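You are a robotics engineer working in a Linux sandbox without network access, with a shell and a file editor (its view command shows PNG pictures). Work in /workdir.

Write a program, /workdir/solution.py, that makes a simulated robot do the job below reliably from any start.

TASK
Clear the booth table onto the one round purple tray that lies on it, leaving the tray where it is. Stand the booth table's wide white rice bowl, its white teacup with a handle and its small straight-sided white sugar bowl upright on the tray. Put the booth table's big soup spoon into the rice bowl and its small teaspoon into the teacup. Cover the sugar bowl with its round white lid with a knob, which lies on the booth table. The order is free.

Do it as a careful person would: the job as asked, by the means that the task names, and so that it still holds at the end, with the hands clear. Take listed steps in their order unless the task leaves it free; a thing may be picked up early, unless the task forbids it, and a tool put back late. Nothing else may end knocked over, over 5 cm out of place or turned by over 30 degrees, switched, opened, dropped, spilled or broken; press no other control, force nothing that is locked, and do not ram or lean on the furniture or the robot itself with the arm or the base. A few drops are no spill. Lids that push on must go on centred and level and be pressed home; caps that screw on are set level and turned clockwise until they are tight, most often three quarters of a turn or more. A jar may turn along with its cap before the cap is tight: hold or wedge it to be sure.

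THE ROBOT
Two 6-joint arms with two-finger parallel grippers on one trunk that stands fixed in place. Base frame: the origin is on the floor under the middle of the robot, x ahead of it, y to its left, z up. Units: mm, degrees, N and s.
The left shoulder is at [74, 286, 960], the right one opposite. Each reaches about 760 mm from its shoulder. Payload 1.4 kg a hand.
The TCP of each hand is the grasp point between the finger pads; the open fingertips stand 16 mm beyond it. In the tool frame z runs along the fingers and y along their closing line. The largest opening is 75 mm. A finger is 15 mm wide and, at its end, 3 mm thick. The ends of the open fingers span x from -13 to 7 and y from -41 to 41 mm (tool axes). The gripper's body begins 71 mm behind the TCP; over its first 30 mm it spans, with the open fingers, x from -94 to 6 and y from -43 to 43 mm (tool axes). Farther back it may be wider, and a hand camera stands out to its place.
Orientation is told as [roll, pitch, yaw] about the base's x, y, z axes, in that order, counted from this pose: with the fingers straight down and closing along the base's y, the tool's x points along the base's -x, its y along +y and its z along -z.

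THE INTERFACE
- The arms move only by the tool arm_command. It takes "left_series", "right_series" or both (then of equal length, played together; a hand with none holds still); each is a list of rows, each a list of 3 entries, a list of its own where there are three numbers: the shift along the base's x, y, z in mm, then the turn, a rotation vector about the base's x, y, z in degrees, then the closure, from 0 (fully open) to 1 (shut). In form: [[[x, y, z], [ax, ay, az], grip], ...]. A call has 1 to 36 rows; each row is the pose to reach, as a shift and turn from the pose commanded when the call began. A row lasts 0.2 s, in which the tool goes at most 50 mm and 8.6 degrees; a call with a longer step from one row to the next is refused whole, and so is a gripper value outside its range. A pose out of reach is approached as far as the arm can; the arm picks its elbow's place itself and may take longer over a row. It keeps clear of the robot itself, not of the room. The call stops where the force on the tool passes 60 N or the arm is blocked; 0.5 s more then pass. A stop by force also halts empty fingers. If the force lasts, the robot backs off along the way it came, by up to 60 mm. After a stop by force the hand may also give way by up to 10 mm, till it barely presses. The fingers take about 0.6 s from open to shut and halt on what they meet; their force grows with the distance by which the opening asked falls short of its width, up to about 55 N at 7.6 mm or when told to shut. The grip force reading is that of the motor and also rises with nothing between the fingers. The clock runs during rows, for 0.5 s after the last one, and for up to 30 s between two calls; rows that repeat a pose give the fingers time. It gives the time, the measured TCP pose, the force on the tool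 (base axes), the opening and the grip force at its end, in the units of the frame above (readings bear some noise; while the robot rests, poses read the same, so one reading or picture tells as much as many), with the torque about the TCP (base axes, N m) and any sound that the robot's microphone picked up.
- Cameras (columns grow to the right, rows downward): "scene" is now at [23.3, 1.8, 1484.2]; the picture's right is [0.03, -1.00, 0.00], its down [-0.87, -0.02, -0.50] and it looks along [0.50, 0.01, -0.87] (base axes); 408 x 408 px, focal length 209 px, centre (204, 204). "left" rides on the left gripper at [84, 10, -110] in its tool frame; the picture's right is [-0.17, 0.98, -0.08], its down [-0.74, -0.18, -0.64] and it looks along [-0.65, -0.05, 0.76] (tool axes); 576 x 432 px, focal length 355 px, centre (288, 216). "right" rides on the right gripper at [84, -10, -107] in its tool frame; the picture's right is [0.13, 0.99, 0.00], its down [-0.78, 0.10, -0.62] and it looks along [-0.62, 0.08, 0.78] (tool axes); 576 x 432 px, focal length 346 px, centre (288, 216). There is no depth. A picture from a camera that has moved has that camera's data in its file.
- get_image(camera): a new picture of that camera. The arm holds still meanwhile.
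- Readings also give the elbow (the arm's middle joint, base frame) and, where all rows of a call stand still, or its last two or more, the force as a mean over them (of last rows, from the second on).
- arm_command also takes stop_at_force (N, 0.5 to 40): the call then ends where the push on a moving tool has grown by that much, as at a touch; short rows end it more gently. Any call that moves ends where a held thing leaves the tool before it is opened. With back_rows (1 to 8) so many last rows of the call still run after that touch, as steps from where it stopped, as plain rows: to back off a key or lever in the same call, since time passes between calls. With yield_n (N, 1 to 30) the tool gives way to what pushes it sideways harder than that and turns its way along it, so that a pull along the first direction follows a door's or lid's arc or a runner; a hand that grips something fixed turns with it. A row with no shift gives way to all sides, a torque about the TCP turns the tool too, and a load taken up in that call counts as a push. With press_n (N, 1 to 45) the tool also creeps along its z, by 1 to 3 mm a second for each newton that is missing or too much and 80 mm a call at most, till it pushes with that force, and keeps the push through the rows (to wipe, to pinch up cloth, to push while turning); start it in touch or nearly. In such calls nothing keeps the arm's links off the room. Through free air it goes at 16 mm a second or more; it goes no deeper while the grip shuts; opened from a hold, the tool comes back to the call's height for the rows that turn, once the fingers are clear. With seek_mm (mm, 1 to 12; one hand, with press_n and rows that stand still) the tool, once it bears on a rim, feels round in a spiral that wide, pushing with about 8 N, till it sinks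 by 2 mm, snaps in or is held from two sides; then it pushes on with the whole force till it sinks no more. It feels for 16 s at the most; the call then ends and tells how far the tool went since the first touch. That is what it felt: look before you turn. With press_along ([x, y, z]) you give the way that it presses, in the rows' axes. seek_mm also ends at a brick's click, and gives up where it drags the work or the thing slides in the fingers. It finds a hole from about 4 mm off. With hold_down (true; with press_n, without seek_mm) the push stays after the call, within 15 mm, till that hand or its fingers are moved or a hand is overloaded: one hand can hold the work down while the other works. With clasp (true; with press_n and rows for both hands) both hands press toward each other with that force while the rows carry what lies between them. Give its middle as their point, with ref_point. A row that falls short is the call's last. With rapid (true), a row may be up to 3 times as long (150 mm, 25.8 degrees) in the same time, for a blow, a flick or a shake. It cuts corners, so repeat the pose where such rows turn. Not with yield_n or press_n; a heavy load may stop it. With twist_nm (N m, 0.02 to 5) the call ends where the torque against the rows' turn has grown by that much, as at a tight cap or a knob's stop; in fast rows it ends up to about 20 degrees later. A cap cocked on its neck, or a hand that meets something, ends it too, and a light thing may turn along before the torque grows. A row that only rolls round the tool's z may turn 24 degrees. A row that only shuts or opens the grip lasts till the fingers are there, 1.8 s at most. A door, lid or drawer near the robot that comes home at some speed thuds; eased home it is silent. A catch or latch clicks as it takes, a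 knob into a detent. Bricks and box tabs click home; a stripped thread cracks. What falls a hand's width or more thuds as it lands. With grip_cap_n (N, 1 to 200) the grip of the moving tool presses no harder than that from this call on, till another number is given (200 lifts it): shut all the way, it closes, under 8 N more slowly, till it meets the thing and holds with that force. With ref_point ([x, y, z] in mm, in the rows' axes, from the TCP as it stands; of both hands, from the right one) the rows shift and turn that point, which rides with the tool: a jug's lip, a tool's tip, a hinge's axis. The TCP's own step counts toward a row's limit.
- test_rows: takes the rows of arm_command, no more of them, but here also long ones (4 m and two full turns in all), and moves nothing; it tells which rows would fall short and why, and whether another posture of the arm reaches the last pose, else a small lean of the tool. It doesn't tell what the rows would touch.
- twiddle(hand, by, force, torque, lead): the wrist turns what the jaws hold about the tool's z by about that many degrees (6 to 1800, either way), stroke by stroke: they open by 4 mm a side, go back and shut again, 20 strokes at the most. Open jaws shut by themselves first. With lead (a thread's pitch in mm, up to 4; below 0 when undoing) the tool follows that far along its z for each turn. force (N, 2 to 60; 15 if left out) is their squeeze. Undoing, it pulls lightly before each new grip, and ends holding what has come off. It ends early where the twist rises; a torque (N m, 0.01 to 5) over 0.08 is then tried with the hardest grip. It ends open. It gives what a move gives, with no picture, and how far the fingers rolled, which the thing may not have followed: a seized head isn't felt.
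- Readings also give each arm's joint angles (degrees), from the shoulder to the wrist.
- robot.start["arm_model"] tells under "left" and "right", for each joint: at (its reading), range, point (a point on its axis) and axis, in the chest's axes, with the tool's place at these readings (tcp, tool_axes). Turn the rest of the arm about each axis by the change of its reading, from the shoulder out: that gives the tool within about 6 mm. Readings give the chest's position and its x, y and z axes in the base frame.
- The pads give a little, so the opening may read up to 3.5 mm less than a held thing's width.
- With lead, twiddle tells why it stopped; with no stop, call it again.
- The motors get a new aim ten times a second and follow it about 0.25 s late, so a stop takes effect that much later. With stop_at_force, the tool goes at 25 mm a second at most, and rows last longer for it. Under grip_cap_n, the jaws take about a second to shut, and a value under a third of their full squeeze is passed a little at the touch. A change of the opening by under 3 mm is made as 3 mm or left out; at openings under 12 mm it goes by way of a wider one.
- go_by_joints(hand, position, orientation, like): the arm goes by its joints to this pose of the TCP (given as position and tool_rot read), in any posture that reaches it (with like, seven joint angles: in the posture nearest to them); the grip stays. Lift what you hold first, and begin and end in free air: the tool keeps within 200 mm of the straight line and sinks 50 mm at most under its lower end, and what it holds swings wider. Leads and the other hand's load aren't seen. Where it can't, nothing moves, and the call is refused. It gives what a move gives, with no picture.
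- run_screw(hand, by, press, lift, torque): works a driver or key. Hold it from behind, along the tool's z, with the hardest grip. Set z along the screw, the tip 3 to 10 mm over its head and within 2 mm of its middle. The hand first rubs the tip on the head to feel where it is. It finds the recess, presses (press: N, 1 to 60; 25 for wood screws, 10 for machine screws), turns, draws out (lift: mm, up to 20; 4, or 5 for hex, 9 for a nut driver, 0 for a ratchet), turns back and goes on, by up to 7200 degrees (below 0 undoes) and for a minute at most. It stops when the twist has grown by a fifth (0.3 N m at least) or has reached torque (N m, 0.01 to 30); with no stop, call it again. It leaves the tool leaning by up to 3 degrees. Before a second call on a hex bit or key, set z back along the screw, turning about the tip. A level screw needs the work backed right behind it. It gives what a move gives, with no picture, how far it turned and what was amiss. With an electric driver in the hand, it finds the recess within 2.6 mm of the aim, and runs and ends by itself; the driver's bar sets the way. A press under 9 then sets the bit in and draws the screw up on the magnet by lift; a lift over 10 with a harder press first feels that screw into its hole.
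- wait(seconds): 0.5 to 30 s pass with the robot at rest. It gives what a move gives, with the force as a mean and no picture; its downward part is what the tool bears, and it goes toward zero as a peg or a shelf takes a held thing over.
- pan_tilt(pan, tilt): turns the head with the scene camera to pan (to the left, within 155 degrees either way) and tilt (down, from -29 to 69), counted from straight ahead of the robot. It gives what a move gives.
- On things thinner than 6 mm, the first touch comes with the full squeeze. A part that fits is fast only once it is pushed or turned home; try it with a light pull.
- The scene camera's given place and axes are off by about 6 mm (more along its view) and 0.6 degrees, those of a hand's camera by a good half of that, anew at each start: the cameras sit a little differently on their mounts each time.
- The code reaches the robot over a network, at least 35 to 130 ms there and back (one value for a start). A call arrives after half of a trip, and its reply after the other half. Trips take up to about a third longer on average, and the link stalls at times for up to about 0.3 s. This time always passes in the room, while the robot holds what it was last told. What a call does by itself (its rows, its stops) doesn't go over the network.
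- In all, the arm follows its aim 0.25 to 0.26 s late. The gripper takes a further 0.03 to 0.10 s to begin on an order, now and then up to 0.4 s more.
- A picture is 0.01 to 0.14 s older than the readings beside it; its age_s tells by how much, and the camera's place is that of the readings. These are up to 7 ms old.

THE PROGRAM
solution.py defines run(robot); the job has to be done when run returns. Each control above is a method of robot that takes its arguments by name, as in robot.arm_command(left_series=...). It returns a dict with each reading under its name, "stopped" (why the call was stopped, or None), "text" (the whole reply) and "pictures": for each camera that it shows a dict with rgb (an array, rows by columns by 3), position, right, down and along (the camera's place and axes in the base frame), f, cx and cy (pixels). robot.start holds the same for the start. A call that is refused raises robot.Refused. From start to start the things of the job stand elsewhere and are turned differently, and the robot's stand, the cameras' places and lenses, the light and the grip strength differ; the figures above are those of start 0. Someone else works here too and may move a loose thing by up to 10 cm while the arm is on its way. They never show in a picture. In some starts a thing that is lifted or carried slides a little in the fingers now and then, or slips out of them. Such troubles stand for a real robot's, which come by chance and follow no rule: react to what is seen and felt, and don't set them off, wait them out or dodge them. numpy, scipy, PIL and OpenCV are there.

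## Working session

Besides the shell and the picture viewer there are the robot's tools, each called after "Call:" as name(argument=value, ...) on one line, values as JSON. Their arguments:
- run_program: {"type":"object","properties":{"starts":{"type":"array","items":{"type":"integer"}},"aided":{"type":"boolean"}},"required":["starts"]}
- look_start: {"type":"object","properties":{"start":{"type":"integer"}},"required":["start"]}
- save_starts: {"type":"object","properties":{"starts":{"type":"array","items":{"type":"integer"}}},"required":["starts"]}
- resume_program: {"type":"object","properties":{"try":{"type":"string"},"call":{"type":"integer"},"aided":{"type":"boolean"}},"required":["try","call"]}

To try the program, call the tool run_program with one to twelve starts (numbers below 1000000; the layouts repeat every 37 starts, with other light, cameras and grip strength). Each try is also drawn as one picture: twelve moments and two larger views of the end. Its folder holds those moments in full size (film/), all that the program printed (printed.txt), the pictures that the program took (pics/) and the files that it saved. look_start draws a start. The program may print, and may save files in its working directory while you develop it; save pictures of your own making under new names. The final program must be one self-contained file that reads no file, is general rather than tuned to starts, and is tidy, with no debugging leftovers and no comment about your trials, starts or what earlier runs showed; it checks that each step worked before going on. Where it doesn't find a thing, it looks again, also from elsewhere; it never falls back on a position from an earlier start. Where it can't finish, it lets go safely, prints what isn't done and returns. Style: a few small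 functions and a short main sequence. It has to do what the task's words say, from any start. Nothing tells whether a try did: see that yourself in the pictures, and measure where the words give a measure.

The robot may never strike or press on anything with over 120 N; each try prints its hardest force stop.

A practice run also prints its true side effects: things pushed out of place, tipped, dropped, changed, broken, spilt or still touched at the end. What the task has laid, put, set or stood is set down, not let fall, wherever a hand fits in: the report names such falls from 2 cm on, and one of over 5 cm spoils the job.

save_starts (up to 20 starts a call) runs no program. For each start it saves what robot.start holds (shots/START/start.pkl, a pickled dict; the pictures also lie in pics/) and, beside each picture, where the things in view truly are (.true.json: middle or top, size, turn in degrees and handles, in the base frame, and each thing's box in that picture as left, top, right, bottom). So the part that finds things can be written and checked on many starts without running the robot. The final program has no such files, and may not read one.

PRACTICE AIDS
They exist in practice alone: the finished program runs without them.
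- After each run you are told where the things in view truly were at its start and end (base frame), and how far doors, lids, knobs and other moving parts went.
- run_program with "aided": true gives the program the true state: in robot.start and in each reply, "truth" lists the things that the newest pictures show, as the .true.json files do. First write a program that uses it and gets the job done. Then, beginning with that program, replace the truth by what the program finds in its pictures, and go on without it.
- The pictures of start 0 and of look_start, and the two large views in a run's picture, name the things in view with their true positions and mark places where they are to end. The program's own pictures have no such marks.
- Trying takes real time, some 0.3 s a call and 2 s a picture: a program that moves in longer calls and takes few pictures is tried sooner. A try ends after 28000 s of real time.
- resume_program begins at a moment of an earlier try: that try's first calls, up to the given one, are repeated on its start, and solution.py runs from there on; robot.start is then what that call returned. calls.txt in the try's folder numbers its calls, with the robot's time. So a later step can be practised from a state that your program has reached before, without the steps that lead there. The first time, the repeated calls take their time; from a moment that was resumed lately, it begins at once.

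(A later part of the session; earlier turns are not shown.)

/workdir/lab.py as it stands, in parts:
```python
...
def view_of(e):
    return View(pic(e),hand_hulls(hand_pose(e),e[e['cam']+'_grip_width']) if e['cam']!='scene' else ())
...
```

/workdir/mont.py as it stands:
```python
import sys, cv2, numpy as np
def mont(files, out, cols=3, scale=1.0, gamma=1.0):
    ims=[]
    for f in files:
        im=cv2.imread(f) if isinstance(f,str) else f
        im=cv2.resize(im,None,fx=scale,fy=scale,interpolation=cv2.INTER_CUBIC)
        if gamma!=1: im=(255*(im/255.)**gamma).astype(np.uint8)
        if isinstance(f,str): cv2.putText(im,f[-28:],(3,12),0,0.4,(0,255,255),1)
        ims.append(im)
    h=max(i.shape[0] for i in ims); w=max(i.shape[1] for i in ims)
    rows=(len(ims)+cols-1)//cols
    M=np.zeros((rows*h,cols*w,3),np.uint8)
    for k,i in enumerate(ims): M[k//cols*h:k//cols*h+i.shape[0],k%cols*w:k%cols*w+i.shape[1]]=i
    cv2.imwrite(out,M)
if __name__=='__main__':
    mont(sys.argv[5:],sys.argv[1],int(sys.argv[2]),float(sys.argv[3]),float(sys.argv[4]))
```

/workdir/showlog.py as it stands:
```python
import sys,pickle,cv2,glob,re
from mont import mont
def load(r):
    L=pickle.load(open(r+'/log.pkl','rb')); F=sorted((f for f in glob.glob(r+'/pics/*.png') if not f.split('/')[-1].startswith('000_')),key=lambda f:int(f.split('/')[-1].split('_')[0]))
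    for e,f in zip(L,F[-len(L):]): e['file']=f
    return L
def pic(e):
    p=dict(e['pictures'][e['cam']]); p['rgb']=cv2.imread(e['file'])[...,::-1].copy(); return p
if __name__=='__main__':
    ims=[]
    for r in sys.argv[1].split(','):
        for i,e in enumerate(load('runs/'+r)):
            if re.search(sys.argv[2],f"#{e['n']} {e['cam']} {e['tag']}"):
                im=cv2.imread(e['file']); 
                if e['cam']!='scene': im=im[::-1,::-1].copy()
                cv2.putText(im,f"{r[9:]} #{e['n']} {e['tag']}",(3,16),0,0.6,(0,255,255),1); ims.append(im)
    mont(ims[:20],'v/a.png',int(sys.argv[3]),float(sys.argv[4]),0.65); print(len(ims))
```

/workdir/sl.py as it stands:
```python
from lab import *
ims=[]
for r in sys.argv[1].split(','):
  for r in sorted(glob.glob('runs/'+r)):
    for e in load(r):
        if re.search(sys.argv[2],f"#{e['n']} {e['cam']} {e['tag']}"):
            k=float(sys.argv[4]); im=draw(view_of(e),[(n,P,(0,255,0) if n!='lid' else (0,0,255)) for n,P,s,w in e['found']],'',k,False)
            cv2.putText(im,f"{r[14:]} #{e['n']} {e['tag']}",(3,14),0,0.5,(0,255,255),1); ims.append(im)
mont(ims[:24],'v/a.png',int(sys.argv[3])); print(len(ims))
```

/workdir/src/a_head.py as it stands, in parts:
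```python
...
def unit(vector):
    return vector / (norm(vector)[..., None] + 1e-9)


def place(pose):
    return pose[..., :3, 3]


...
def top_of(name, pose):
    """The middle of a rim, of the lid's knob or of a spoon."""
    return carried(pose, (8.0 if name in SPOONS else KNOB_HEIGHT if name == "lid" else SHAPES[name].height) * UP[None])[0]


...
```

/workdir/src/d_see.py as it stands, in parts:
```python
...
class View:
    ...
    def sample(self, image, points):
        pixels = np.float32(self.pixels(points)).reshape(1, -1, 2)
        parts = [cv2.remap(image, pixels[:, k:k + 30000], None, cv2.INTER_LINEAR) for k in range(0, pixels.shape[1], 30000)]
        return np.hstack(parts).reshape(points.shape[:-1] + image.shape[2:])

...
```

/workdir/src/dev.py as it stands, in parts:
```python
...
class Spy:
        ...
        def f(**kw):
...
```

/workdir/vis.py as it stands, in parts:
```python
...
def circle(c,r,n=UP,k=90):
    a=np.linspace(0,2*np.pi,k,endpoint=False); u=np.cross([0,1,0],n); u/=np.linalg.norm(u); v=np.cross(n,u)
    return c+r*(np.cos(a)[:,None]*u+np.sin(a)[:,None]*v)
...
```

```bash
cd /workdir && for s in 0 1 2 3; do echo "== $s"; grep "^#" runs/013_start$s/trace.txt | grep -E "lid|under" | grep -v survey | cut -c1-200; done; python3 sl.py '013_*' "under|seated" 4 0.8
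```

```text
== 0
#   90 observe lid 0.76 [ 601.5 -342.3  772.3] yaw -0 tilt [-2.5  1.4] ([596.0, -339.0, 768.0], 43.0, 0, [750.0, 786.0])
# 90 MOVE lid right 1.6  [60.  0. 50.] [15.  0. 50.]
#   94 observe lid 0.76 [ 601.9 -346.3  777.5] yaw 0 tilt [-3.  -0.8] ([596.0, -339.0, 768.0], 43.0, 0, [750.0, 786.0])
#   96 observe lid 0.65 [ 600.3 -344.2  770.7] yaw 0 tilt [-3.  -2.4] ([596.0, -339.0, 768.0], 43.0, 0, [750.0, 786.0])
#   98 observe lid 0.75 [ 598.8 -343.3  770.2] yaw 0 tilt [-0.9 -4.1] ([596.0, -339.0, 768.0], 43.0, 0, [750.0, 786.0])
#   100 gripped 18.6 lid 0.00 [ 599.3 -341.1  772.4] yaw 0 tilt [ 0.4 -0.9] ([599.0, -338.0, 768.0], 43.0, 1, [750.0, 787.0])
#   103 held lid 0.65 [ 699.2 -171.8  888.8] yaw -45 tilt [-1.9 -2.5] ([697.0, -176.0, 877.0], -2.0, 4, [855.0, 899.0])
#   103 under sugar bowl 0.56 [ 700.2 -173.4  800.7] yaw -45 tilt [-0.5 -3.1] ([699.0, -174.0, 786.0], -16.0, 0, [753.0, 818.0])
#   105 held lid 0.48 [ 696.1 -172.1  863.8] yaw -45 tilt [-0.6 -2.7] ([687.0, -176.0, 853.0], -3.0, 5, [831.0, 876.0])
#   105 under sugar bowl 0.39 [ 700.1 -175.3  800.7] yaw -45 tilt [-0.7 -3.4] ([699.0, -174.0, 786.0], -16.0, 0, [753.0, 818.0])
#   107 held lid 0.49 [ 693.2 -175.7  861.6] yaw -45 tilt [-1.3 -2. ] ([683.0, -179.0, 851.0], -2.0, 6, [829.0, 874.0])
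#   107 under sugar bowl 0.33 [ 699.8 -174.4  800.3] yaw -45 tilt [-1.  -4.5] ([699.0, -174.0, 786.0], -16.0, 0, [753.0, 818.0])
# 109    lid at 8 [-3.8 -0.7  3.8] ([682.0, -179.0, 837.0], -2.0, 4, [816.0, 859.0]) ([699.0, -174.0, 786.0], -16.0, 0, [753.0, 818.0])
# 110    lid at 3 [-1.7  0.2  1.7] ([685.0, -179.0, 837.0], -2.0, 3, [816.0, 858.0]) ([699.0, -174.0, 786.0], -16.0, 0, [753.0, 819.0])
# 111    lid at -2 [-0.6 -0.7  2. ] ([686.0, -179.0, 837.0], -2.0, 3, [816.0, 858.0]) ([699.0, -174.0, 786.0], -16.0, 0, [753.0, 818.0])
#   114 seated lid 0.66 [ 689.7 -177.   848.1] yaw -45 tilt [-0.8 -3.3] ([685.0, -180.0, 836.0], -2.0, 0, [818.0, 854.0])
# 114    lid tilt 1.2 [-2.2 -7.  71.4] ([685.0, -180.0, 836.0], -2.0, 0, [818.0, 854.0]) ([699.0, -174.0, 786.0], -16.0, 0, [753.0, 818.0])
== 1
#   92 observe lid 0.76 [ 590.1 -375.   772.3] yaw 0 tilt [0.2 2.2] ([583.0, -373.0, 773.0], 39.0, 0, [755.0, 791.0])
# 92 MOVE lid right 0.6  [-15.   0.  30.] [15.  0. 30.]
#   96 observe lid 0.76 [ 591.8 -383.9  767.2] yaw 0 tilt [-2.  -5.2] ([583.0, -373.0, 773.0], 39.0, 0, [755.0, 791.0])
#   98 observe lid 0.82 [ 590.5 -373.4  773.4] yaw -0 tilt [ 0.3 -3. ] ([583.0, -373.0, 773.0], 39.0, 0, [755.0, 791.0])
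#   100 observe lid 0.66 [ 591.7 -373.7  772.5] yaw 0 tilt [-2.  -5.1] ([583.0, -373.0, 773.0], 39.0, 0, [755.0, 791.0])
#   102 gripped 18.3 lid 0.00 [ 593.9 -372.9  776. ] yaw 0 tilt [-0.2 -0.9] ([587.0, -373.0, 774.0], 39.0, 0, [755.0, 792.0])
#   105 held lid 0.69 [ 622.4 -192.3  888.2] yaw 30 tilt [-0.7  1.4] ([617.0, -198.0, 888.0], 68.0, 1, [869.0, 906.0])
#   105 under sugar bowl 0.67 [ 622.1 -178.7  794.5] yaw 30 tilt [ 1.4 -2.7] ([614.0, -186.0, 791.0], -31.0, 0, [759.0, 824.0])
#   107 held lid 0.74 [ 617.7 -180.   869.3] yaw 30 tilt [ 1.6 -2.9] ([611.0, -187.0, 867.0], 69.0, 4, [845.0, 888.0])
#   107 under sugar bowl 0.51 [ 621.9 -177.5  795.5] yaw 30 tilt [ 2.2 -2.6] ([614.0, -186.0, 791.0], -31.0, 0, [759.0, 824.0])
#   109 held lid 0.72 [ 619.4 -181.2  865.4] yaw 30 tilt [ 2.6 -2.4] ([613.0, -185.0, 864.0], 69.0, 4, [843.0, 886.0])
#   109 under sugar bowl 0.51 [ 620.8 -181.3  795.3] yaw 30 tilt [ 2.1 -2.4] ([614.0, -186.0, 791.0], -31.0, 0, [759.0, 824.0])
# 111    lid at 8 [-2.6 -0.3  8.3] ([610.0, -187.0, 846.0], 69.0, 3, [825.0, 867.0]) ([614.0, -186.0, 791.0], -31.0, 0, [759.0, 824.0])
# 112    lid at 3 [-0.6 -0.2  5.1] ([612.0, -187.0, 843.0], 69.0, 4, [821.0, 864.0]) ([614.0, -186.0, 791.0], -31.0, 0, [759.0, 824.0])
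# 113    lid at -2 [-0.  -0.  -0.6] ([612.0, -187.0, 837.0], 69.0, 4, [816.0, 859.0]) ([614.0, -186.0, 791.0], -31.0, 0, [759.0, 824.0])
#   116 seated lid 0.55 [ 621.9 -180.6  836.3] yaw 30 tilt [ 2.6 -6.3] ([613.0, -186.0, 835.0], 69.0, 0, [817.0, 853.0])
# 116    lid tilt 3.9 [ 4.2  0.2 63.8] ([613.0, -186.0, 835.0], 69.0, 0, [817.0, 853.0]) ([614.0, -186.0, 791.0], -31.0, 0, [759.0, 824.0])
== 2
#   152 observe lid 0.73 [ 608.4 -383.4  782.1] yaw 0 tilt [1.6 4.1] ([599.0, -382.0, 771.0], 39.0, 0, [753.0, 789.0])
# 152 MOVE lid right 1.1  [45.  0. 40.] [15.  0. 40.]
#   156 observe lid 0.72 [ 596.3 -381.8  778.8] yaw -0 tilt [-1.  1.] ([599.0, -382.0, 771.0], 39.0, 0, [753.0, 789.0])
#   158 observe lid 0.70 [ 594.1 -384.1  775.3] yaw 0 tilt [2.9 0.2] ([599.0, -382.0, 771.0], 39.0, 0, [753.0, 789.0])
#   160 observe lid 0.76 [ 593.9 -386.3  777. ] yaw 0 tilt [2.8 0.8] ([599.0, -382.0, 771.0], 39.0, 0, [753.0, 789.0])
#   162 gripped 19.1 lid 0.00 [ 594.1 -388.5  774.3] yaw 0 tilt [-0.3 -0.6] ([599.0, -381.0, 771.0], 39.0, 0, [752.0, 789.0])
#   165 held lid 0.59 [ 641.4 -136.2  882.7] yaw -30 tilt [3.1 0.6] ([644.0, -140.0, 878.0], 8.0, 1, [859.0, 897.0])
#   165 under sugar bowl 0.67 [ 641.7 -131.4  796.2] yaw -30 tilt [ 3.5 -0.8] ([648.0, -139.0, 789.0], 28.0, 0, [756.0, 821.0])
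#   167 held lid 0.64 [ 631.7 -140.4  856.4] yaw -30 tilt [1.2 2.1] ([634.0, -145.0, 850.0], 8.0, 2, [830.0, 870.0])
#   167 under sugar bowl 0.37 [ 642.9 -131.8  795.8] yaw -30 tilt [ 3.1 -1.3] ([648.0, -139.0, 789.0], 28.0, 0, [756.0, 821.0])
#   169 held lid 0.66 [ 633.6 -139.9  849.5] yaw -30 tilt [1.7 0.1] ([636.0, -143.0, 843.0], 8.0, 1, [824.0, 862.0])
#   169 under sugar bowl 0.21 [ 641.2 -134.1  795.1] yaw -30 tilt [ 2.7 -2.1] ([648.0, -139.0, 789.0], 28.0, 0, [756.0, 821.0])
# 169 Trouble: the sugar bowl is not under the lid
#   171 held lid 0.60 [ 595.  -386.4  810.9] yaw -0 tilt [0.4 0.4] ([596.0, -386.0, 806.0], 32.0, 3, [786.0, 827.0])
#   175 down lid 0.00 [ 586.6 -394.7  785.3] yaw 0 tilt [-1.6  0.2] ([592.0, -387.0, 776.0], 33.0, 4, [755.0, 798.0])
#   185 observe lid 0.74 [ 600.9 -389.7  781.2] yaw 0 tilt [1.8 3.5] ([592.0, -389.0, 771.0], 33.0, 0, [753.0, 789.0])
# 185 MOVE lid right 1.6  [45.  0. 45.] [45.  0. 45.]
#   189 observe lid 0.74 [ 590.6 -387.2  770.5] yaw -0 tilt [ 2.2 -4.4] ([592.0, -389.0, 771.0], 33.0, 0, [753.0, 789.0])
#   191 observe lid 0.74 [ 586.2 -392.9  776.4] yaw 0 tilt [2.2 1.1] ([592.0, -389.0, 771.0], 33.0, 0, [753.0, 789.0])
#   193 observe lid 0.78 [ 586.9 -392.5  776.7] yaw 0 tilt [2.9 0.1] ([592.0, -389.0, 771.0], 33.0, 0, [753.0, 789.0])
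#   195 gripped 0.0 lid 0.00 [ 586.  -394.3  772.5] yaw -0 tilt [ 0.2 -0.5] ([602.0, -379.0, 771.0], 25.0, 0, [753.0, 789.0])
# 195 Trouble: the fingers missed the lid
#   202 observe lid 0.73 [ 611.3 -380.7  782.2] yaw 0 tilt [1.5 3.7] ([602.0, -379.0, 771.0], 25.0, 0, [753.0, 789.0])
# 202 MOVE lid right 1.7  [-60.   0.  45.] [45.  0. 45.]
#   206 observe lid 0.75 [ 608.5 -377.9  774. ] yaw -0 tilt [ 2.3 -2.2] ([602.0, -379.0, 771.0], 25.0, 0, [753.0, 789.0])
#   208 observe lid 0.68 [ 609.4 -373.4  773.7] yaw -0 tilt [ 1.  -3.6] ([602.0, -379.0, 771.0], 25.0, 0, [753.0, 789.0])
#   210 observe lid 0.71 [ 608.6 -374.8  772.6] yaw -0 tilt [ 2.4 -2.7] ([602.0, -379.0, 771.0], 25.0, 0, [753.0, 789.0])
#   212 gripped 18.7 lid 0.00 [ 612.2 -378.3  771.1] yaw -0 tilt [-0.4 -1.1] ([609.0, -379.0, 771.0], 25.0, 2, [751.0, 791.0])
#   215 held lid 0.58 [ 635.1 -145.7  885.1] yaw 104 tilt [-0.3  2.1] ([640.0, -147.0, 879.0], 129.0, 4, [856.0, 901.0])
#   215 under sugar bowl 0.73 [ 637.7 -135.8  797.5] yaw 105 tilt [3.  0.6] ([647.0, -139.0, 789.0], 28.0, 0, [756.0, 821.0])
#   217 held lid 0.50 [ 622.5 -151.3  865.2] yaw 104 tilt [6.5 4.1] ([636.0, -144.0, 852.0], 130.0, 2, [832.0, 872.0])
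#   217 under sugar bowl 0.24 [ 641.1 -137.6  799.1] yaw 105 tilt [4.3 2.2] ([647.0, -139.0, 789.0], 28.0, 0, [756.0, 821.0])
# 217 Trouble: the sugar bowl is not under the lid
#   219 held lid 0.62 [ 603.8 -373.   810.2] yaw 1 tilt [0.5 0.8] ([599.0, -373.0, 808.0], 27.0, 4, [786.0, 829.0])
#   222 down lid 0.00 [ 605.2 -376.1  777.5] yaw 0 tilt [-0.1  1.3] ([601.0, -376.0, 777.0], 26.0, 4, [755.0, 798.0])
== 3
#   76 observe lid 0.74 [ 643.8 -254.1  784.7] yaw -0 tilt [-0.7  2.4] ([636.0, -262.0, 778.0], 48.0, 0, [760.0, 796.0])
# 76 MOVE lid right 1.6  [30.  0. 50.] [30.  0. 50.]
#   80 observe lid 0.75 [ 645.9 -260.6  786.6] yaw -0 tilt [ 1.3 -3.5] ([636.0, -262.0, 778.0], 48.0, 0, [760.0, 796.0])
#   82 observe lid 0.69 [ 639.5 -262.   787.5] yaw -0 tilt [ 0. -1.] ([636.0, -262.0, 778.0], 48.0, 0, [760.0, 796.0])
#   84 observe lid 0.68 [ 637.5 -264.6  788.2] yaw -0 tilt [ 1.5 -3.3] ([636.0, -262.0, 778.0], 48.0, 0, [760.0, 796.0])
#   86 gripped 18.3 lid 0.00 [ 636.  -265.3  788.6] yaw 0 tilt [-0.1  0.2] ([636.0, -262.0, 778.0], 48.0, 0, [760.0, 796.0])
#   89 held lid 0.57 [634.2  -8.6 904.5] yaw -0 tilt [ 2.  -3.5] ([630.0, -16.0, 893.0], 48.0, 2, [874.0, 912.0])
#   89 under sugar bowl 0.68 [628.3  -9.8 809.3] yaw -0 tilt [ 3.  -2.9] ([627.0, -18.0, 796.0], -121.0, 0, [764.0, 829.0])
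#   91 held lid 0.49 [620.4 -16.4 880.4] yaw -0 tilt [ 2.1 -2.4] ([616.0, -20.0, 868.0], 48.0, 1, [849.0, 887.0])
#   91 under sugar bowl 0.49 [629.  -12.9 810.7] yaw -0 tilt [ 3.3 -3.3] ([627.0, -18.0, 796.0], -121.0, 0, [764.0, 829.0])
#   93 held lid 0.51 [622.9 -17.1 878.1] yaw -0 tilt [ 2.5 -2. ] ([618.0, -21.0, 866.0], 48.0, 0, [848.0, 884.0])
#   93 under sugar bowl 0.52 [628.3 -13.3 810.6] yaw -0 tilt [ 3.2 -3.4] ([627.0, -18.0, 796.0], -121.0, 0, [764.0, 829.0])
# 95    lid at 8 [-2.7 -1.9  4.6] ([619.0, -22.0, 847.0], 48.0, 1, [829.0, 866.0]) ([627.0, -18.0, 796.0], -121.0, 0, [764.0, 829.0])
# 96    lid at 3 [-1.3 -0.6  4.3] ([621.0, -21.0, 847.0], 48.0, 1, [829.0, 866.0]) ([627.0, -18.0, 796.0], -121.0, 0, [764.0, 829.0])
# 97    lid at -2 [1.2 1.  1.1] ([624.0, -20.0, 844.0], 47.0, 1, [825.0, 864.0]) ([625.0, -19.0, 796.0], -121.0, 0, [764.0, 829.0])
#   100 seated lid 0.66 [624.  -17.2 854.2] yaw -0 tilt [ 2.  -0.1] ([625.0, -19.0, 840.0], 47.0, 0, [822.0, 858.0])
# 100    lid tilt 3.5 [-2.2 -1.7 67. ] ([625.0, -19.0, 840.0], 47.0, 0, [822.0, 858.0]) ([624.0, -19.0, 796.0], -121.0, 0, [764.0, 829.0])
17
```

View /workdir/v/a.png

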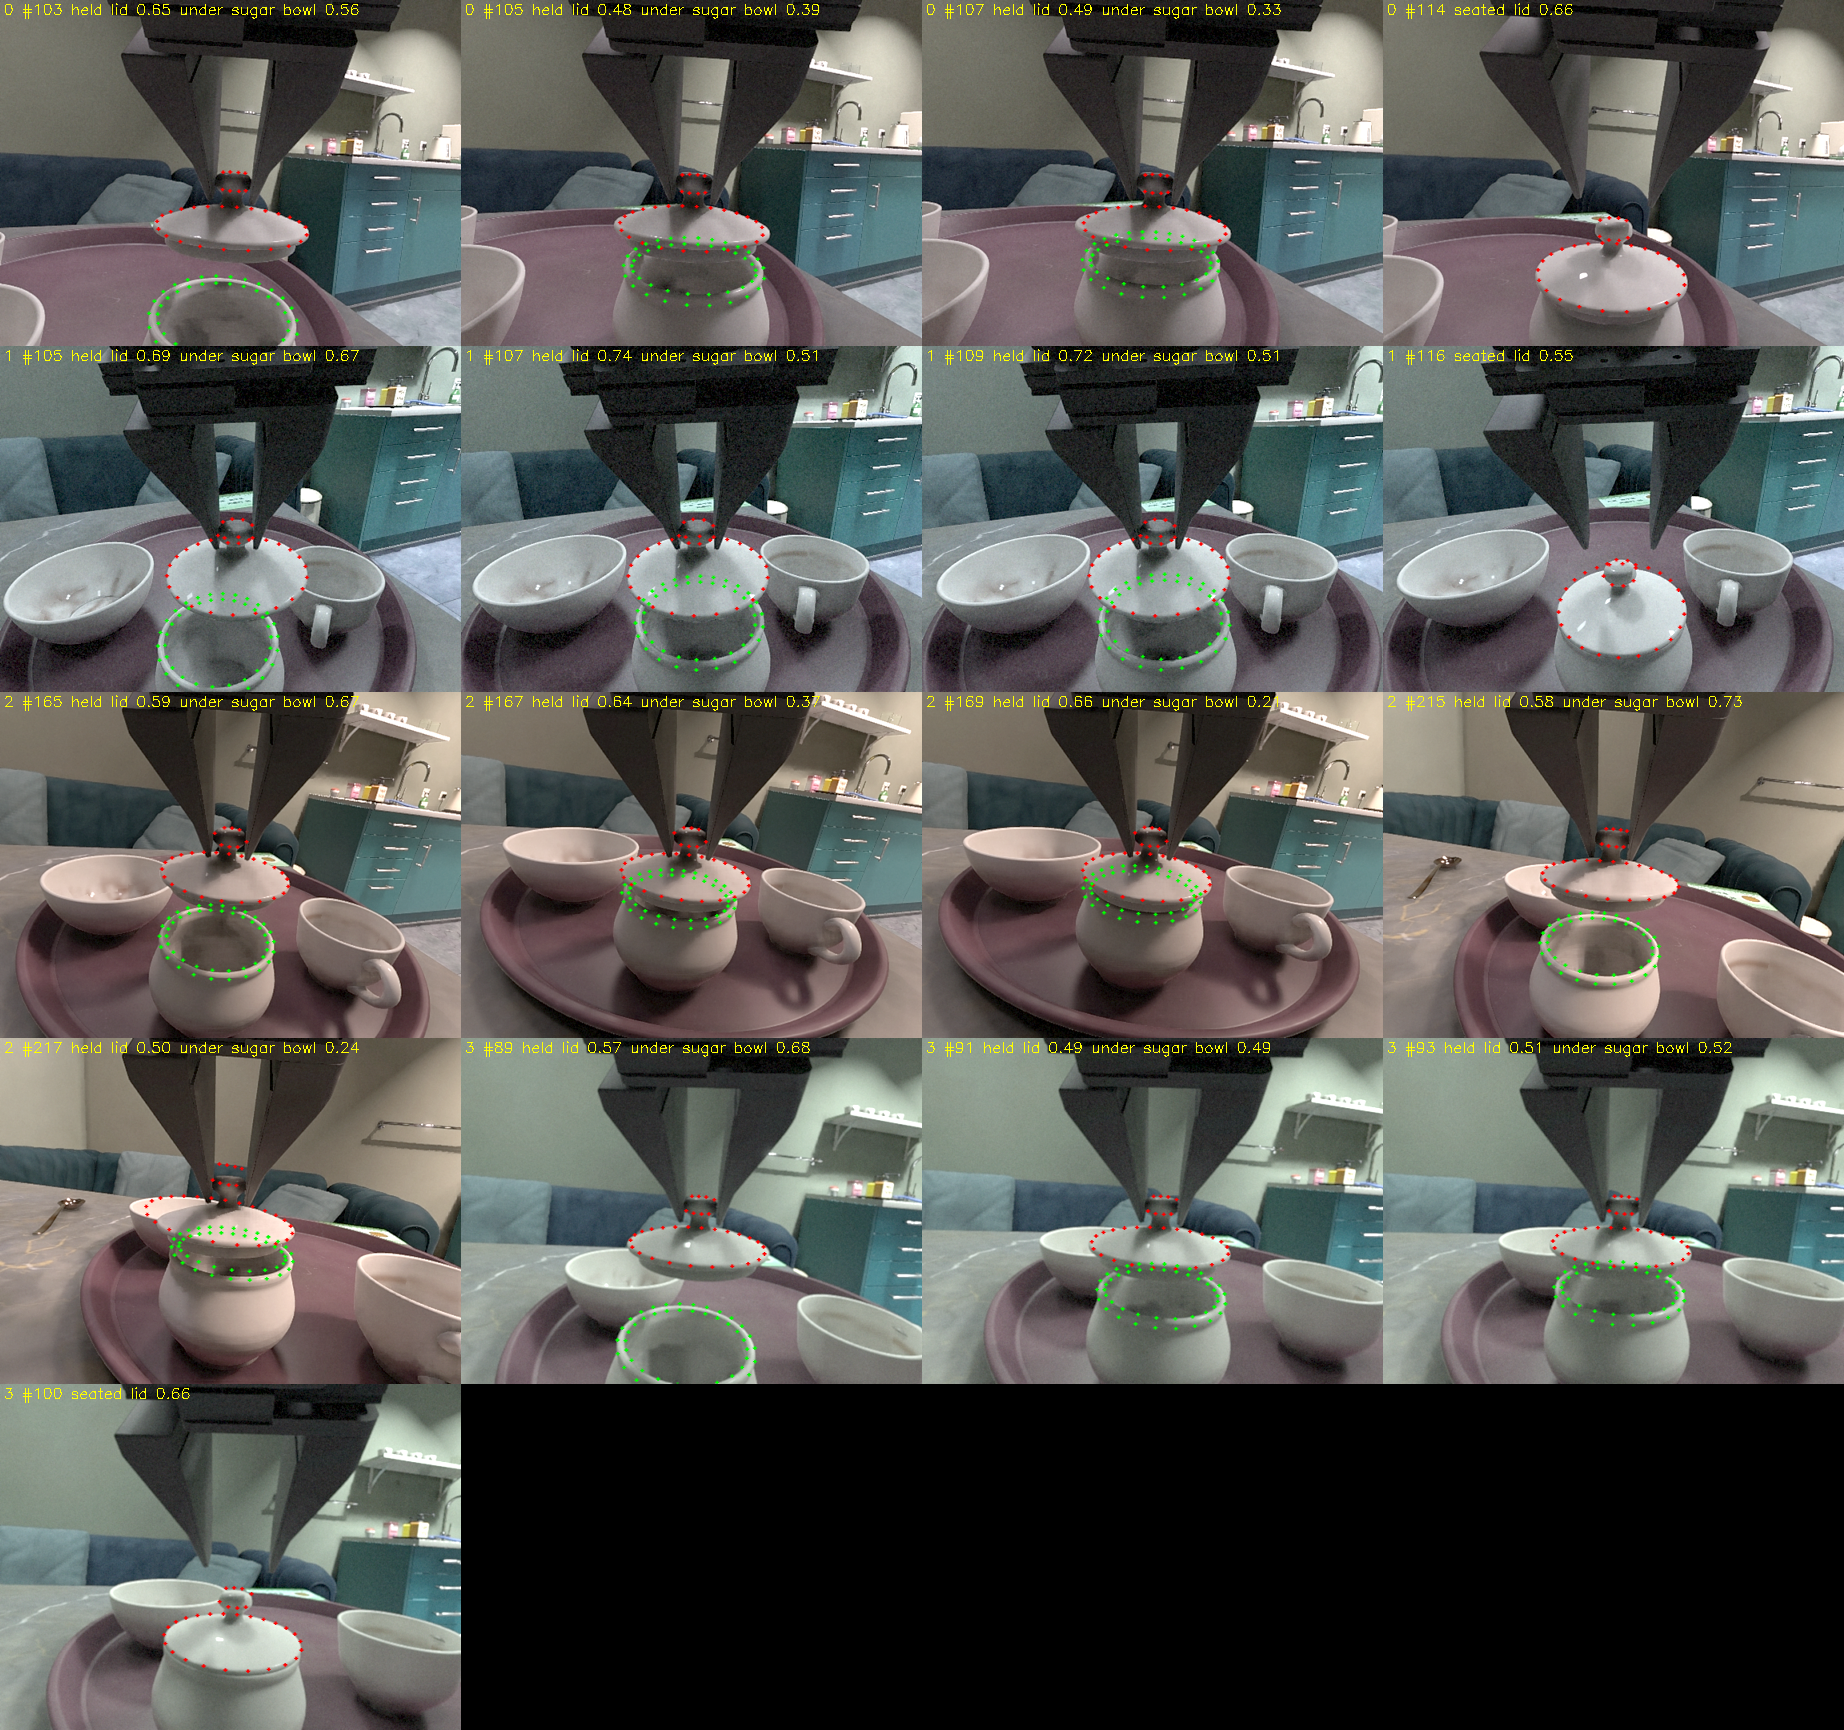

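```bash
cd /workdir && for s in 1 2; do echo "== $s"; grep "^#" runs/013_start$s/trace.txt | grep -E "teacup|rice bowl|Trouble" | grep -v survey | head -42| cut -c1-170; done; head -c 600 runs/013_start0/calls.txt; python3 sl.py '013_*' "handle" 5 0.6
```

```text
== 1
#   6 observe teacup 0.81 [387.2 -52.8 796.7] yaw -0 tilt [ 0.2 -2.8] ([370.0, -56.0, 786.0], 161.0, 0, [755.0, 817.0])
#   6 handle teacup 0.65 [385.8 -52.9 796.7] yaw 158 tilt [0. 0.] ([370.0, -56.0, 786.0], 161.0, 0, [755.0, 817.0])
# 30 MOVE rice bowl right 0.0  [ 75. -18.   0.] [120. -18.   0.]
#   34 observe rice bowl 0.75 [489.   23.9 790.6] yaw -0 tilt [ 2.9 -0.7] ([481.0, 14.0, 785.0], 119.0, 0, [755.0, 815.0])
#   36 observe rice bowl 0.61 [482.   22.5 788.4] yaw -0 tilt [ 4.  -0.1] ([481.0, 14.0, 785.0], 119.0, 0, [755.0, 815.0])
#   38 observe rice bowl 0.61 [480.8  21.8 789.7] yaw -0 tilt [ 3.2 -1.4] ([481.0, 14.0, 785.0], 119.0, 0, [755.0, 815.0])
#   40 gripped 5.0 rice bowl 0.00 [480.2  17.1 790.3] yaw 0 tilt [-0.8 -0.2] ([487.0, 14.0, 787.0], 123.0, 4, [751.0, 822.0])
#   43 held rice bowl 0.52 [639.2 -24.8 823.5] yaw 45 tilt [1.6 1.8] ([636.0, -27.0, 819.0], 169.0, 3, [786.0, 852.0])
#   48 down rice bowl 0.00 [646.9 -35.  798. ] yaw 45 tilt [-0.7  1.4] ([646.0, -32.0, 790.0], 166.0, 1, [758.0, 821.0])
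# 54 MOVE teacup right 2.4  [97.5  5.  48. ] [-15.   5.  48.]
#   58 observe teacup 0.81 [388.5 -58.9 791.1] yaw 157 tilt [ 0.3 -1.7] ([370.0, -56.0, 786.0], 161.0, 0, [755.0, 817.0])
#   58 handle teacup 0.68 [387.6 -59.  791.1] yaw 158 tilt [0. 0.] ([370.0, -56.0, 786.0], 161.0, 0, [755.0, 817.0])
#   60 observe teacup 0.46 [378.2 -48.9 785.4] yaw 157 tilt [-0.2  1.7] ([370.0, -56.0, 786.0], 161.0, 0, [755.0, 817.0])
#   62 observe teacup 0.45 [365.9 -32.5 788.7] yaw 158 tilt [-6.2 -8.2] ([370.0, -56.0, 786.0], 161.0, 0, [755.0, 817.0])
# 62 Trouble: the teacup has moved
# 67 MOVE teacup right 1.9  [-37.5   5.   42. ] [-15.   5.  42.]
#   71 observe teacup 0.83 [386.6 -55.5 793.9] yaw 157 tilt [-0.3 -2.5] ([370.0, -56.0, 786.0], 161.0, 0, [755.0, 817.0])
#   71 handle teacup 0.77 [385.4 -55.4 793.8] yaw 158 tilt [0. 0.] ([370.0, -56.0, 786.0], 161.0, 0, [755.0, 817.0])
#   73 observe teacup 0.41 [392.7 -53.7 791.3] yaw 157 tilt [ 1.2 -4.7] ([370.0, -56.0, 786.0], 161.0, 0, [755.0, 817.0])
#   75 observe teacup 0.42 [392.4 -56.3 792.2] yaw 157 tilt [ 0.8 -5.7] ([370.0, -56.0, 786.0], 161.0, 0, [755.0, 817.0])
#   77 gripped 5.0 teacup 0.00 [392.5 -56.3 793.7] yaw 157 tilt [ 0.2 -0.6] ([378.0, -57.0, 787.0], 153.0, 2, [754.0, 819.0])
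#   80 held teacup 0.43 [ 722.3 -257.8  825.6] yaw -180 tilt [-4.5 -4.4] ([700.0, -258.0, 818.0], 173.0, 4, [782.0, 854.0])
#   84 down teacup 0.00 [ 724.7 -248.   801.1] yaw 180 tilt [0.2 0.5] ([710.0, -251.0, 791.0], 173.0, 5, [754.0, 827.0])
# 126 Trouble: the teaspoon is not where it was
#   163 observe teacup 0.63 [ 738.1 -253.8  792.6] yaw 180 tilt [ 0.7 -4.6] ([710.0, -252.0, 790.0], 176.0, 0, [759.0, 821.0])
#   182 below teacup 0.10 [ 728.4 -217.2  817.8] yaw 180 tilt [-0.3  2. ] ([710.0, -252.0, 790.0], 176.0, 0, [759.0, 821.0])
#   196 after teacup 0.83 [ 724.1 -252.5  806.1] yaw 180 tilt [ 0.9 -1.7] ([709.0, -253.0, 790.0], 177.0, 0, [759.0, 821.0])
#   204 observe rice bowl 0.79 [642.4 -42.3 794. ] yaw 45 tilt [-1.8 -0.1] ([642.0, -35.0, 789.0], 167.0, 0, [759.0, 819.0])
#   218 below rice bowl 0.27 [651.8 -44.6 775.3] yaw 45 tilt [ 0.3 -1.3] ([642.0, -35.0, 789.0], 167.0, 0, [759.0, 819.0])
#   233 after rice bowl 0.80 [645.1 -38.2 791.9] yaw 45 tilt [-3.3 -0.2] ([642.0, -35.0, 789.0], 167.0, 0, [759.0, 819.0])
== 2
#   6 observe teacup 0.81 [ 323.3 -101.6  795.5] yaw 0 tilt [0.2 3.3] ([342.0, -109.0, 783.0], -46.0, 0, [752.0, 814.0])
#   6 handle teacup 0.71 [ 325.  -101.7  795.4] yaw -49 tilt [0. 0.] ([342.0, -109.0, 783.0], -46.0, 0, [752.0, 814.0])
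# 29 MOVE rice bowl left 1.5  [-90.  18.  48.] [-60.  18.  48.]
#   33 observe rice bowl 0.66 [ 489.6 -236.7  778.4] yaw -0 tilt [-1.8  4.1] ([496.0, -242.0, 782.0], 135.0, 0, [752.0, 812.0])
#   35 observe rice bowl 0.45 [ 486.3 -252.1  771.7] yaw -0 tilt [-1.1  3.5] ([496.0, -242.0, 782.0], 135.0, 0, [752.0, 812.0])
#   37 observe rice bowl 0.32 [ 490.4 -237.   774.8] yaw -0 tilt [-0.9  5.7] ([496.0, -242.0, 782.0], 135.0, 0, [752.0, 812.0])
# 37 Trouble: the rice bowl is not where it was
# 42 MOVE teacup right 2.9  [-34.5   5.   48. ] [-30.   5.  48.]
#   46 observe teacup 0.81 [322.4 -86.5 793.8] yaw -49 tilt [2.3 0.2] ([342.0, -109.0, 783.0], -46.0, 0, [752.0, 814.0])
#   46 handle teacup 0.63 [322.5 -87.7 793.8] yaw -48 tilt [0. 0.] ([342.0, -109.0, 783.0], -46.0, 0, [752.0, 814.0])
#   48 observe teacup 0.62 [328.9 -92.1 787.3] yaw -48 tilt [3.6 0.2] ([342.0, -109.0, 783.0], -46.0, 0, [752.0, 814.0])
# 49 Trouble: the right arm stopped: it fell short
# 54 MOVE rice bowl right 2.3  [45. 18. 48.] [-30.  18.  48.]
#   58 observe rice bowl 0.77 [ 494.3 -240.7  792.6] yaw 0 tilt [2.6 0.5] ([496.0, -242.0, 782.0], 135.0, 0, [752.0, 812.0])
#   60 observe rice bowl 0.52 [ 492.1 -241.6  792.4] yaw 0 tilt [2.7 1.8] ([496.0, -242.0, 782.0], 135.0, 0, [752.0, 812.0])
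#   62 observe rice bowl 0.44 [ 491.9 -235.5  791.9] yaw 0 tilt [2.4 0.9] ([496.0, -242.0, 782.0], 135.0, 0, [752.0, 812.0])
#   64 gripped 8.3 rice bowl 0.00 [ 489.8 -240.7  785.1] yaw -0 tilt [-0.6 -0.3] ([489.0, -237.0, 785.0], 134.0, 6, [749.0, 822.0])
#   67 held rice bowl 0.32 [688.5  -6.3 824. ] yaw -74 tilt [ 4.1 -2.2] ([689.0, -9.0, 810.0], 60.0, 1, [778.0, 842.0])
#   71 down rice bowl 0.00 [695.4  -3.4 787.3] yaw -75 tilt [-1.3  1. ] ([699.0, -4.0, 788.0], 59.0, 5, [753.0, 824.0])
# 77 MOVE teacup right 1.9  [117.   5.  48.] [-15.   5.  48.]
#   81 observe teacup 0.83 [ 332.4 -104.3  799.7] yaw -48 tilt [0.7 0.1] ([342.0, -109.0, 783.0], -46.0, 0, [752.0, 814.0])
#   81 handle teacup 0.82 [ 332.5 -104.6  799.7] yaw -48 tilt [0. 0.] ([342.0, -109.0, 783.0], -46.0, 0, [752.0, 814.0])
#   83 observe teacup 0.63 [ 330.7 -109.8  792.5] yaw -48 tilt [0.4 3.4] ([342.0, -109.0, 783.0], -46.0, 0, [752.0, 814.0])
#   85 observe teacup 0.41 [328.2 -88.5 792.7] yaw -47 tilt [-8.2 -0.9] ([342.0, -109.0, 783.0], -46.0, 0, [752.0, 814.0])
# 85 Trouble: the teacup has moved
# 90 MOVE teacup right 2.9  [-18.   5.  48.] [-15.   5.  48.]
#   94 observe teacup 0.81 [324.4 -90.4 796.1] yaw -48 tilt [1.9 0.1] ([342.0, -109.0, 783.0], -46.0, 0, [752.0, 814.0])
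#   94 handle teacup 0.66 [324.5 -91.3 796.1] yaw -50 tilt [0. 0.] ([342.0, -109.0, 783.0], -46.0, 0, [752.0, 814.0])
# 95 Trouble: the right arm stopped: it fell short
# 100 MOVE teacup right 2.9  [100.5   5.   48. ] [-15.   5.  48.]
#   104 observe teacup 0.81 [ 327.4 -103.   797.3] yaw -49 tilt [1.9 1.3] ([342.0, -109.0, 783.0], -46.0, 0, [752.0, 814.0])
#   104 handle teacup 0.83 [ 328.1 -104.   797.2] yaw -48 tilt [0. 0.] ([342.0, -109.0, 783.0], -46.0, 0, [752.0, 814.0])
#   106 observe teacup 0.62 [ 329.6 -108.   792.5] yaw -48 tilt [1.9 2.7] ([342.0, -109.0, 783.0], -46.0, 0, [752.0, 814.0])
#   108 observe teacup 0.42 [ 315.5 -107.4  796.7] yaw -48 tilt [-7.1 -3.1] ([342.0, -109.0, 783.0], -46.0, 0, [752.0, 814.0])
# 108 Trouble: the teacup has moved
# 113 MOVE teacup right 3.5  [-48.   5.  48.] [-15.   5.  48.]
#   117 observe teacup 0.77 [326.9 -86.7 796.9] yaw -48 tilt [2.2 1.2] ([342.0, -109.0, 783.0], -46.0, 0, [752.0, 814.0])
#   117 handle teacup 0.54 [327.5 -87.8 796.9] yaw -48 tilt [0. 0.] ([342.0, -109.0, 783.0], -46.0, 0, [752.0, 814.0])
#   119 observe teacup 0.59 [326.8 -92.2 788. ] yaw -48 tilt [2.9 0.2] ([342.0, -109.0, 783.0], -46.0, 0, [752.0, 814.0])
#   121 observe teacup 0.34 [340.7 -76.1 790. ] yaw -48 tilt [4.7 4.9] ([342.0, -109.0, 783.0], -46.0, 0, [752.0, 814.0])
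# 121 Trouble: the teacup has moved
# 126 MOVE teacup right 4.4  [117.   5.  48.] [-15.   5.  48.]
1 4.4 s arm_command
2 7.4 s arm_command
3 8.5 s pan_tilt
4 8.6 s get_image
5 19.4 s arm_command
6 19.5 s get_image
7 32.4 s arm_command
8 32.5 s get_image
9 35.5 s arm_command
10 35.5 s get_image
11 37.6 s arm_command
12 37.6 s get_image
13 39.7 s arm_command
14 39.8 s get_image
15 42.0 s arm_command
16 43.5 s arm_command
17 45.5 s arm_command
18 48.5 s arm_command
19 48.6 s get_image
20 50.5 s arm_command
21 51.9 s arm_command
22 53.1 s arm_command
23 54.3 s arm_command
24 55.7 s arm_command
25 57.1 s arm_command
26 59.1 s arm_command
27 63.7 s arm_command
28 64.8 s pan_tilt
29 64.9 s get_imaTraceback (most recent call last):
  File "/workdir/sl.py", line 9, in <module>
    mont(ims[:24],'v/a.png',int(sys.argv[3])); print(len(ims))
    ~~~~^^^^^^^^^^^^^^^^^^^^^^^^^^^^^^^^^^^^^
  File "/workdir/mont.py", line 10, in mont
    h=max(i.shape[0] for i in ims); w=max(i.shape[1] for i in ims)
ValueError: max() iterable argument is empty
```

View /workdir/v/a.png

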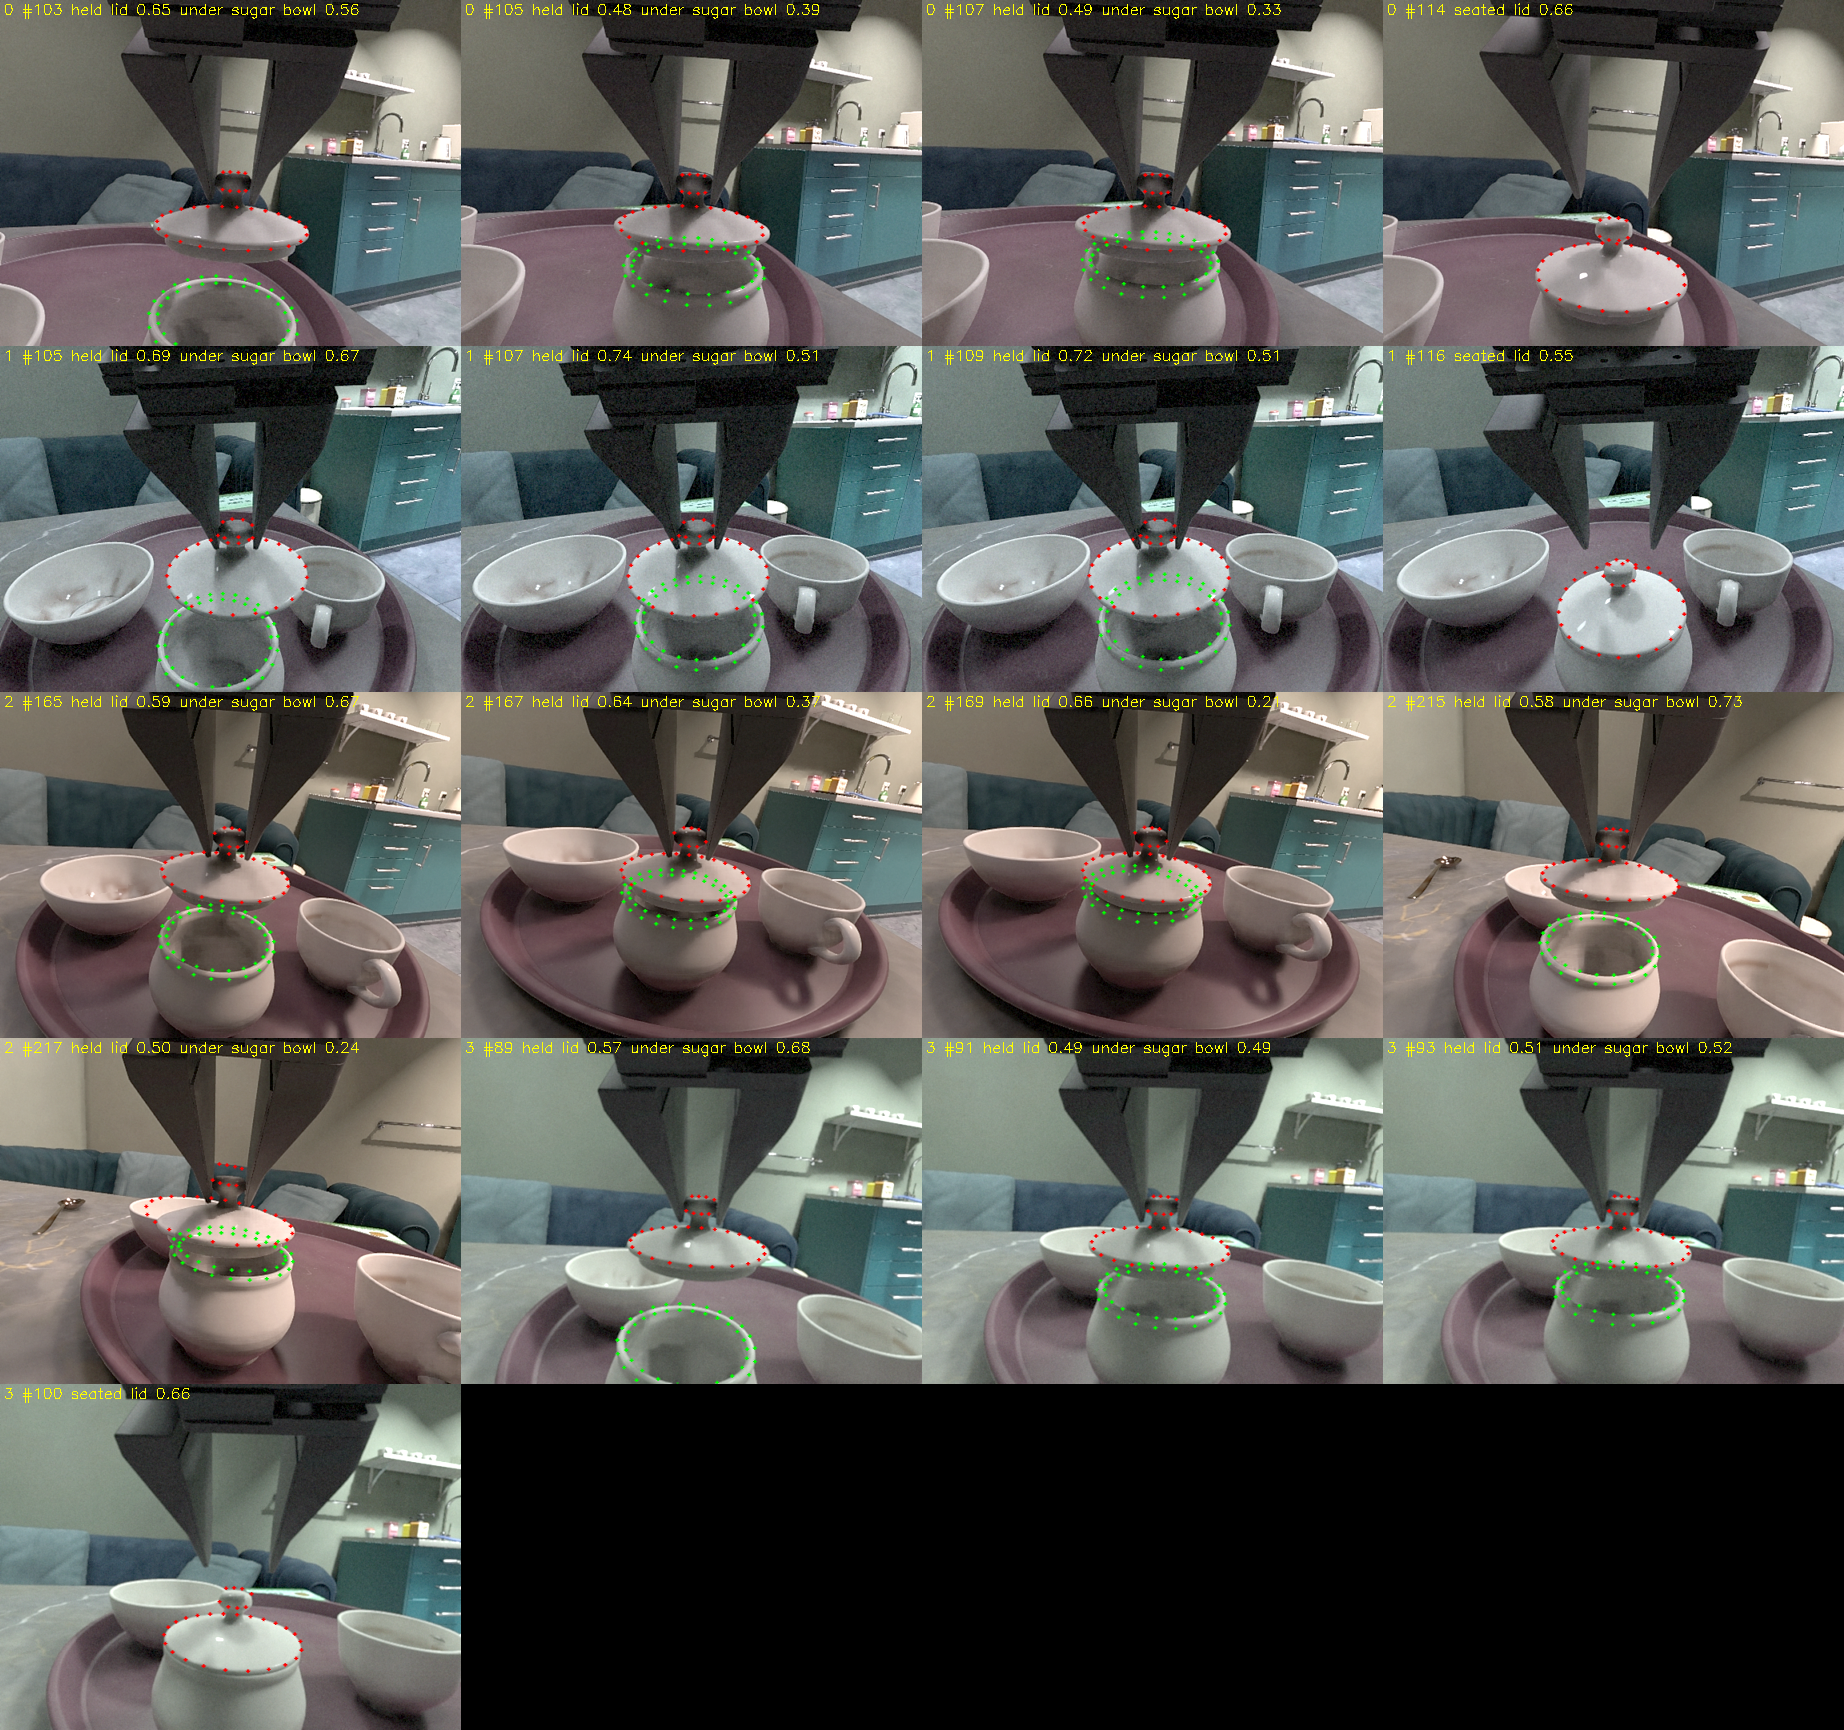

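```bash
cd /workdir && cat > t_prof.py <<'EOF'
from lab import *
ims=[]
for r,nn,name in (('013_start2',83,'teacup'),('013_start2',62,'rice bowl'),('013_start2',215,'sugar bowl'),('013_start3',89,'lid'),('013_start1',80,'teacup'),('013_start2',60,'rice bowl'),('013_start2',165,'sugar bowl'),('013_start3',100,'lid')):
    e=[e for e in load('runs/'+r) if e['n']==nn][0]; v=view_of(e); P=[f[1] for f in e['found'] if f[0]==name][0]
    z=P[:3,2]; x=unit(np.cross(place(P)-v.eye,z)); k=3.4
    X,Z=np.meshgrid(np.arange(-68,68,1/k),np.arange(85,-15,-1/k))
    im=v.sample(v.rgb,place(P)+X[...,None]*x+Z[...,None]*z); im=(255*np.clip(im[...,::-1]/np.percentile(im,99.5),0,1)**0.8).astype(np.uint8).copy()
    for a in range(-60,61,10):
        for b in range(0,81,10): cv2.circle(im,(int((a+68)*k),int((85-b)*k)),1,(0,0,255) if a%50 and b%50 else (0,255,0),-1)
    el=np.degrees(np.arcsin(unit(v.eye-top_of(name,P))@z)); cv2.putText(im,'%s el %.0f'%(name,el),(3,18),0,0.6,(0,255,255),1); ims.append(im)
mont(ims,'v/a.png',4)
EOF
python3 t_prof.py
```

```text
(no output)
```

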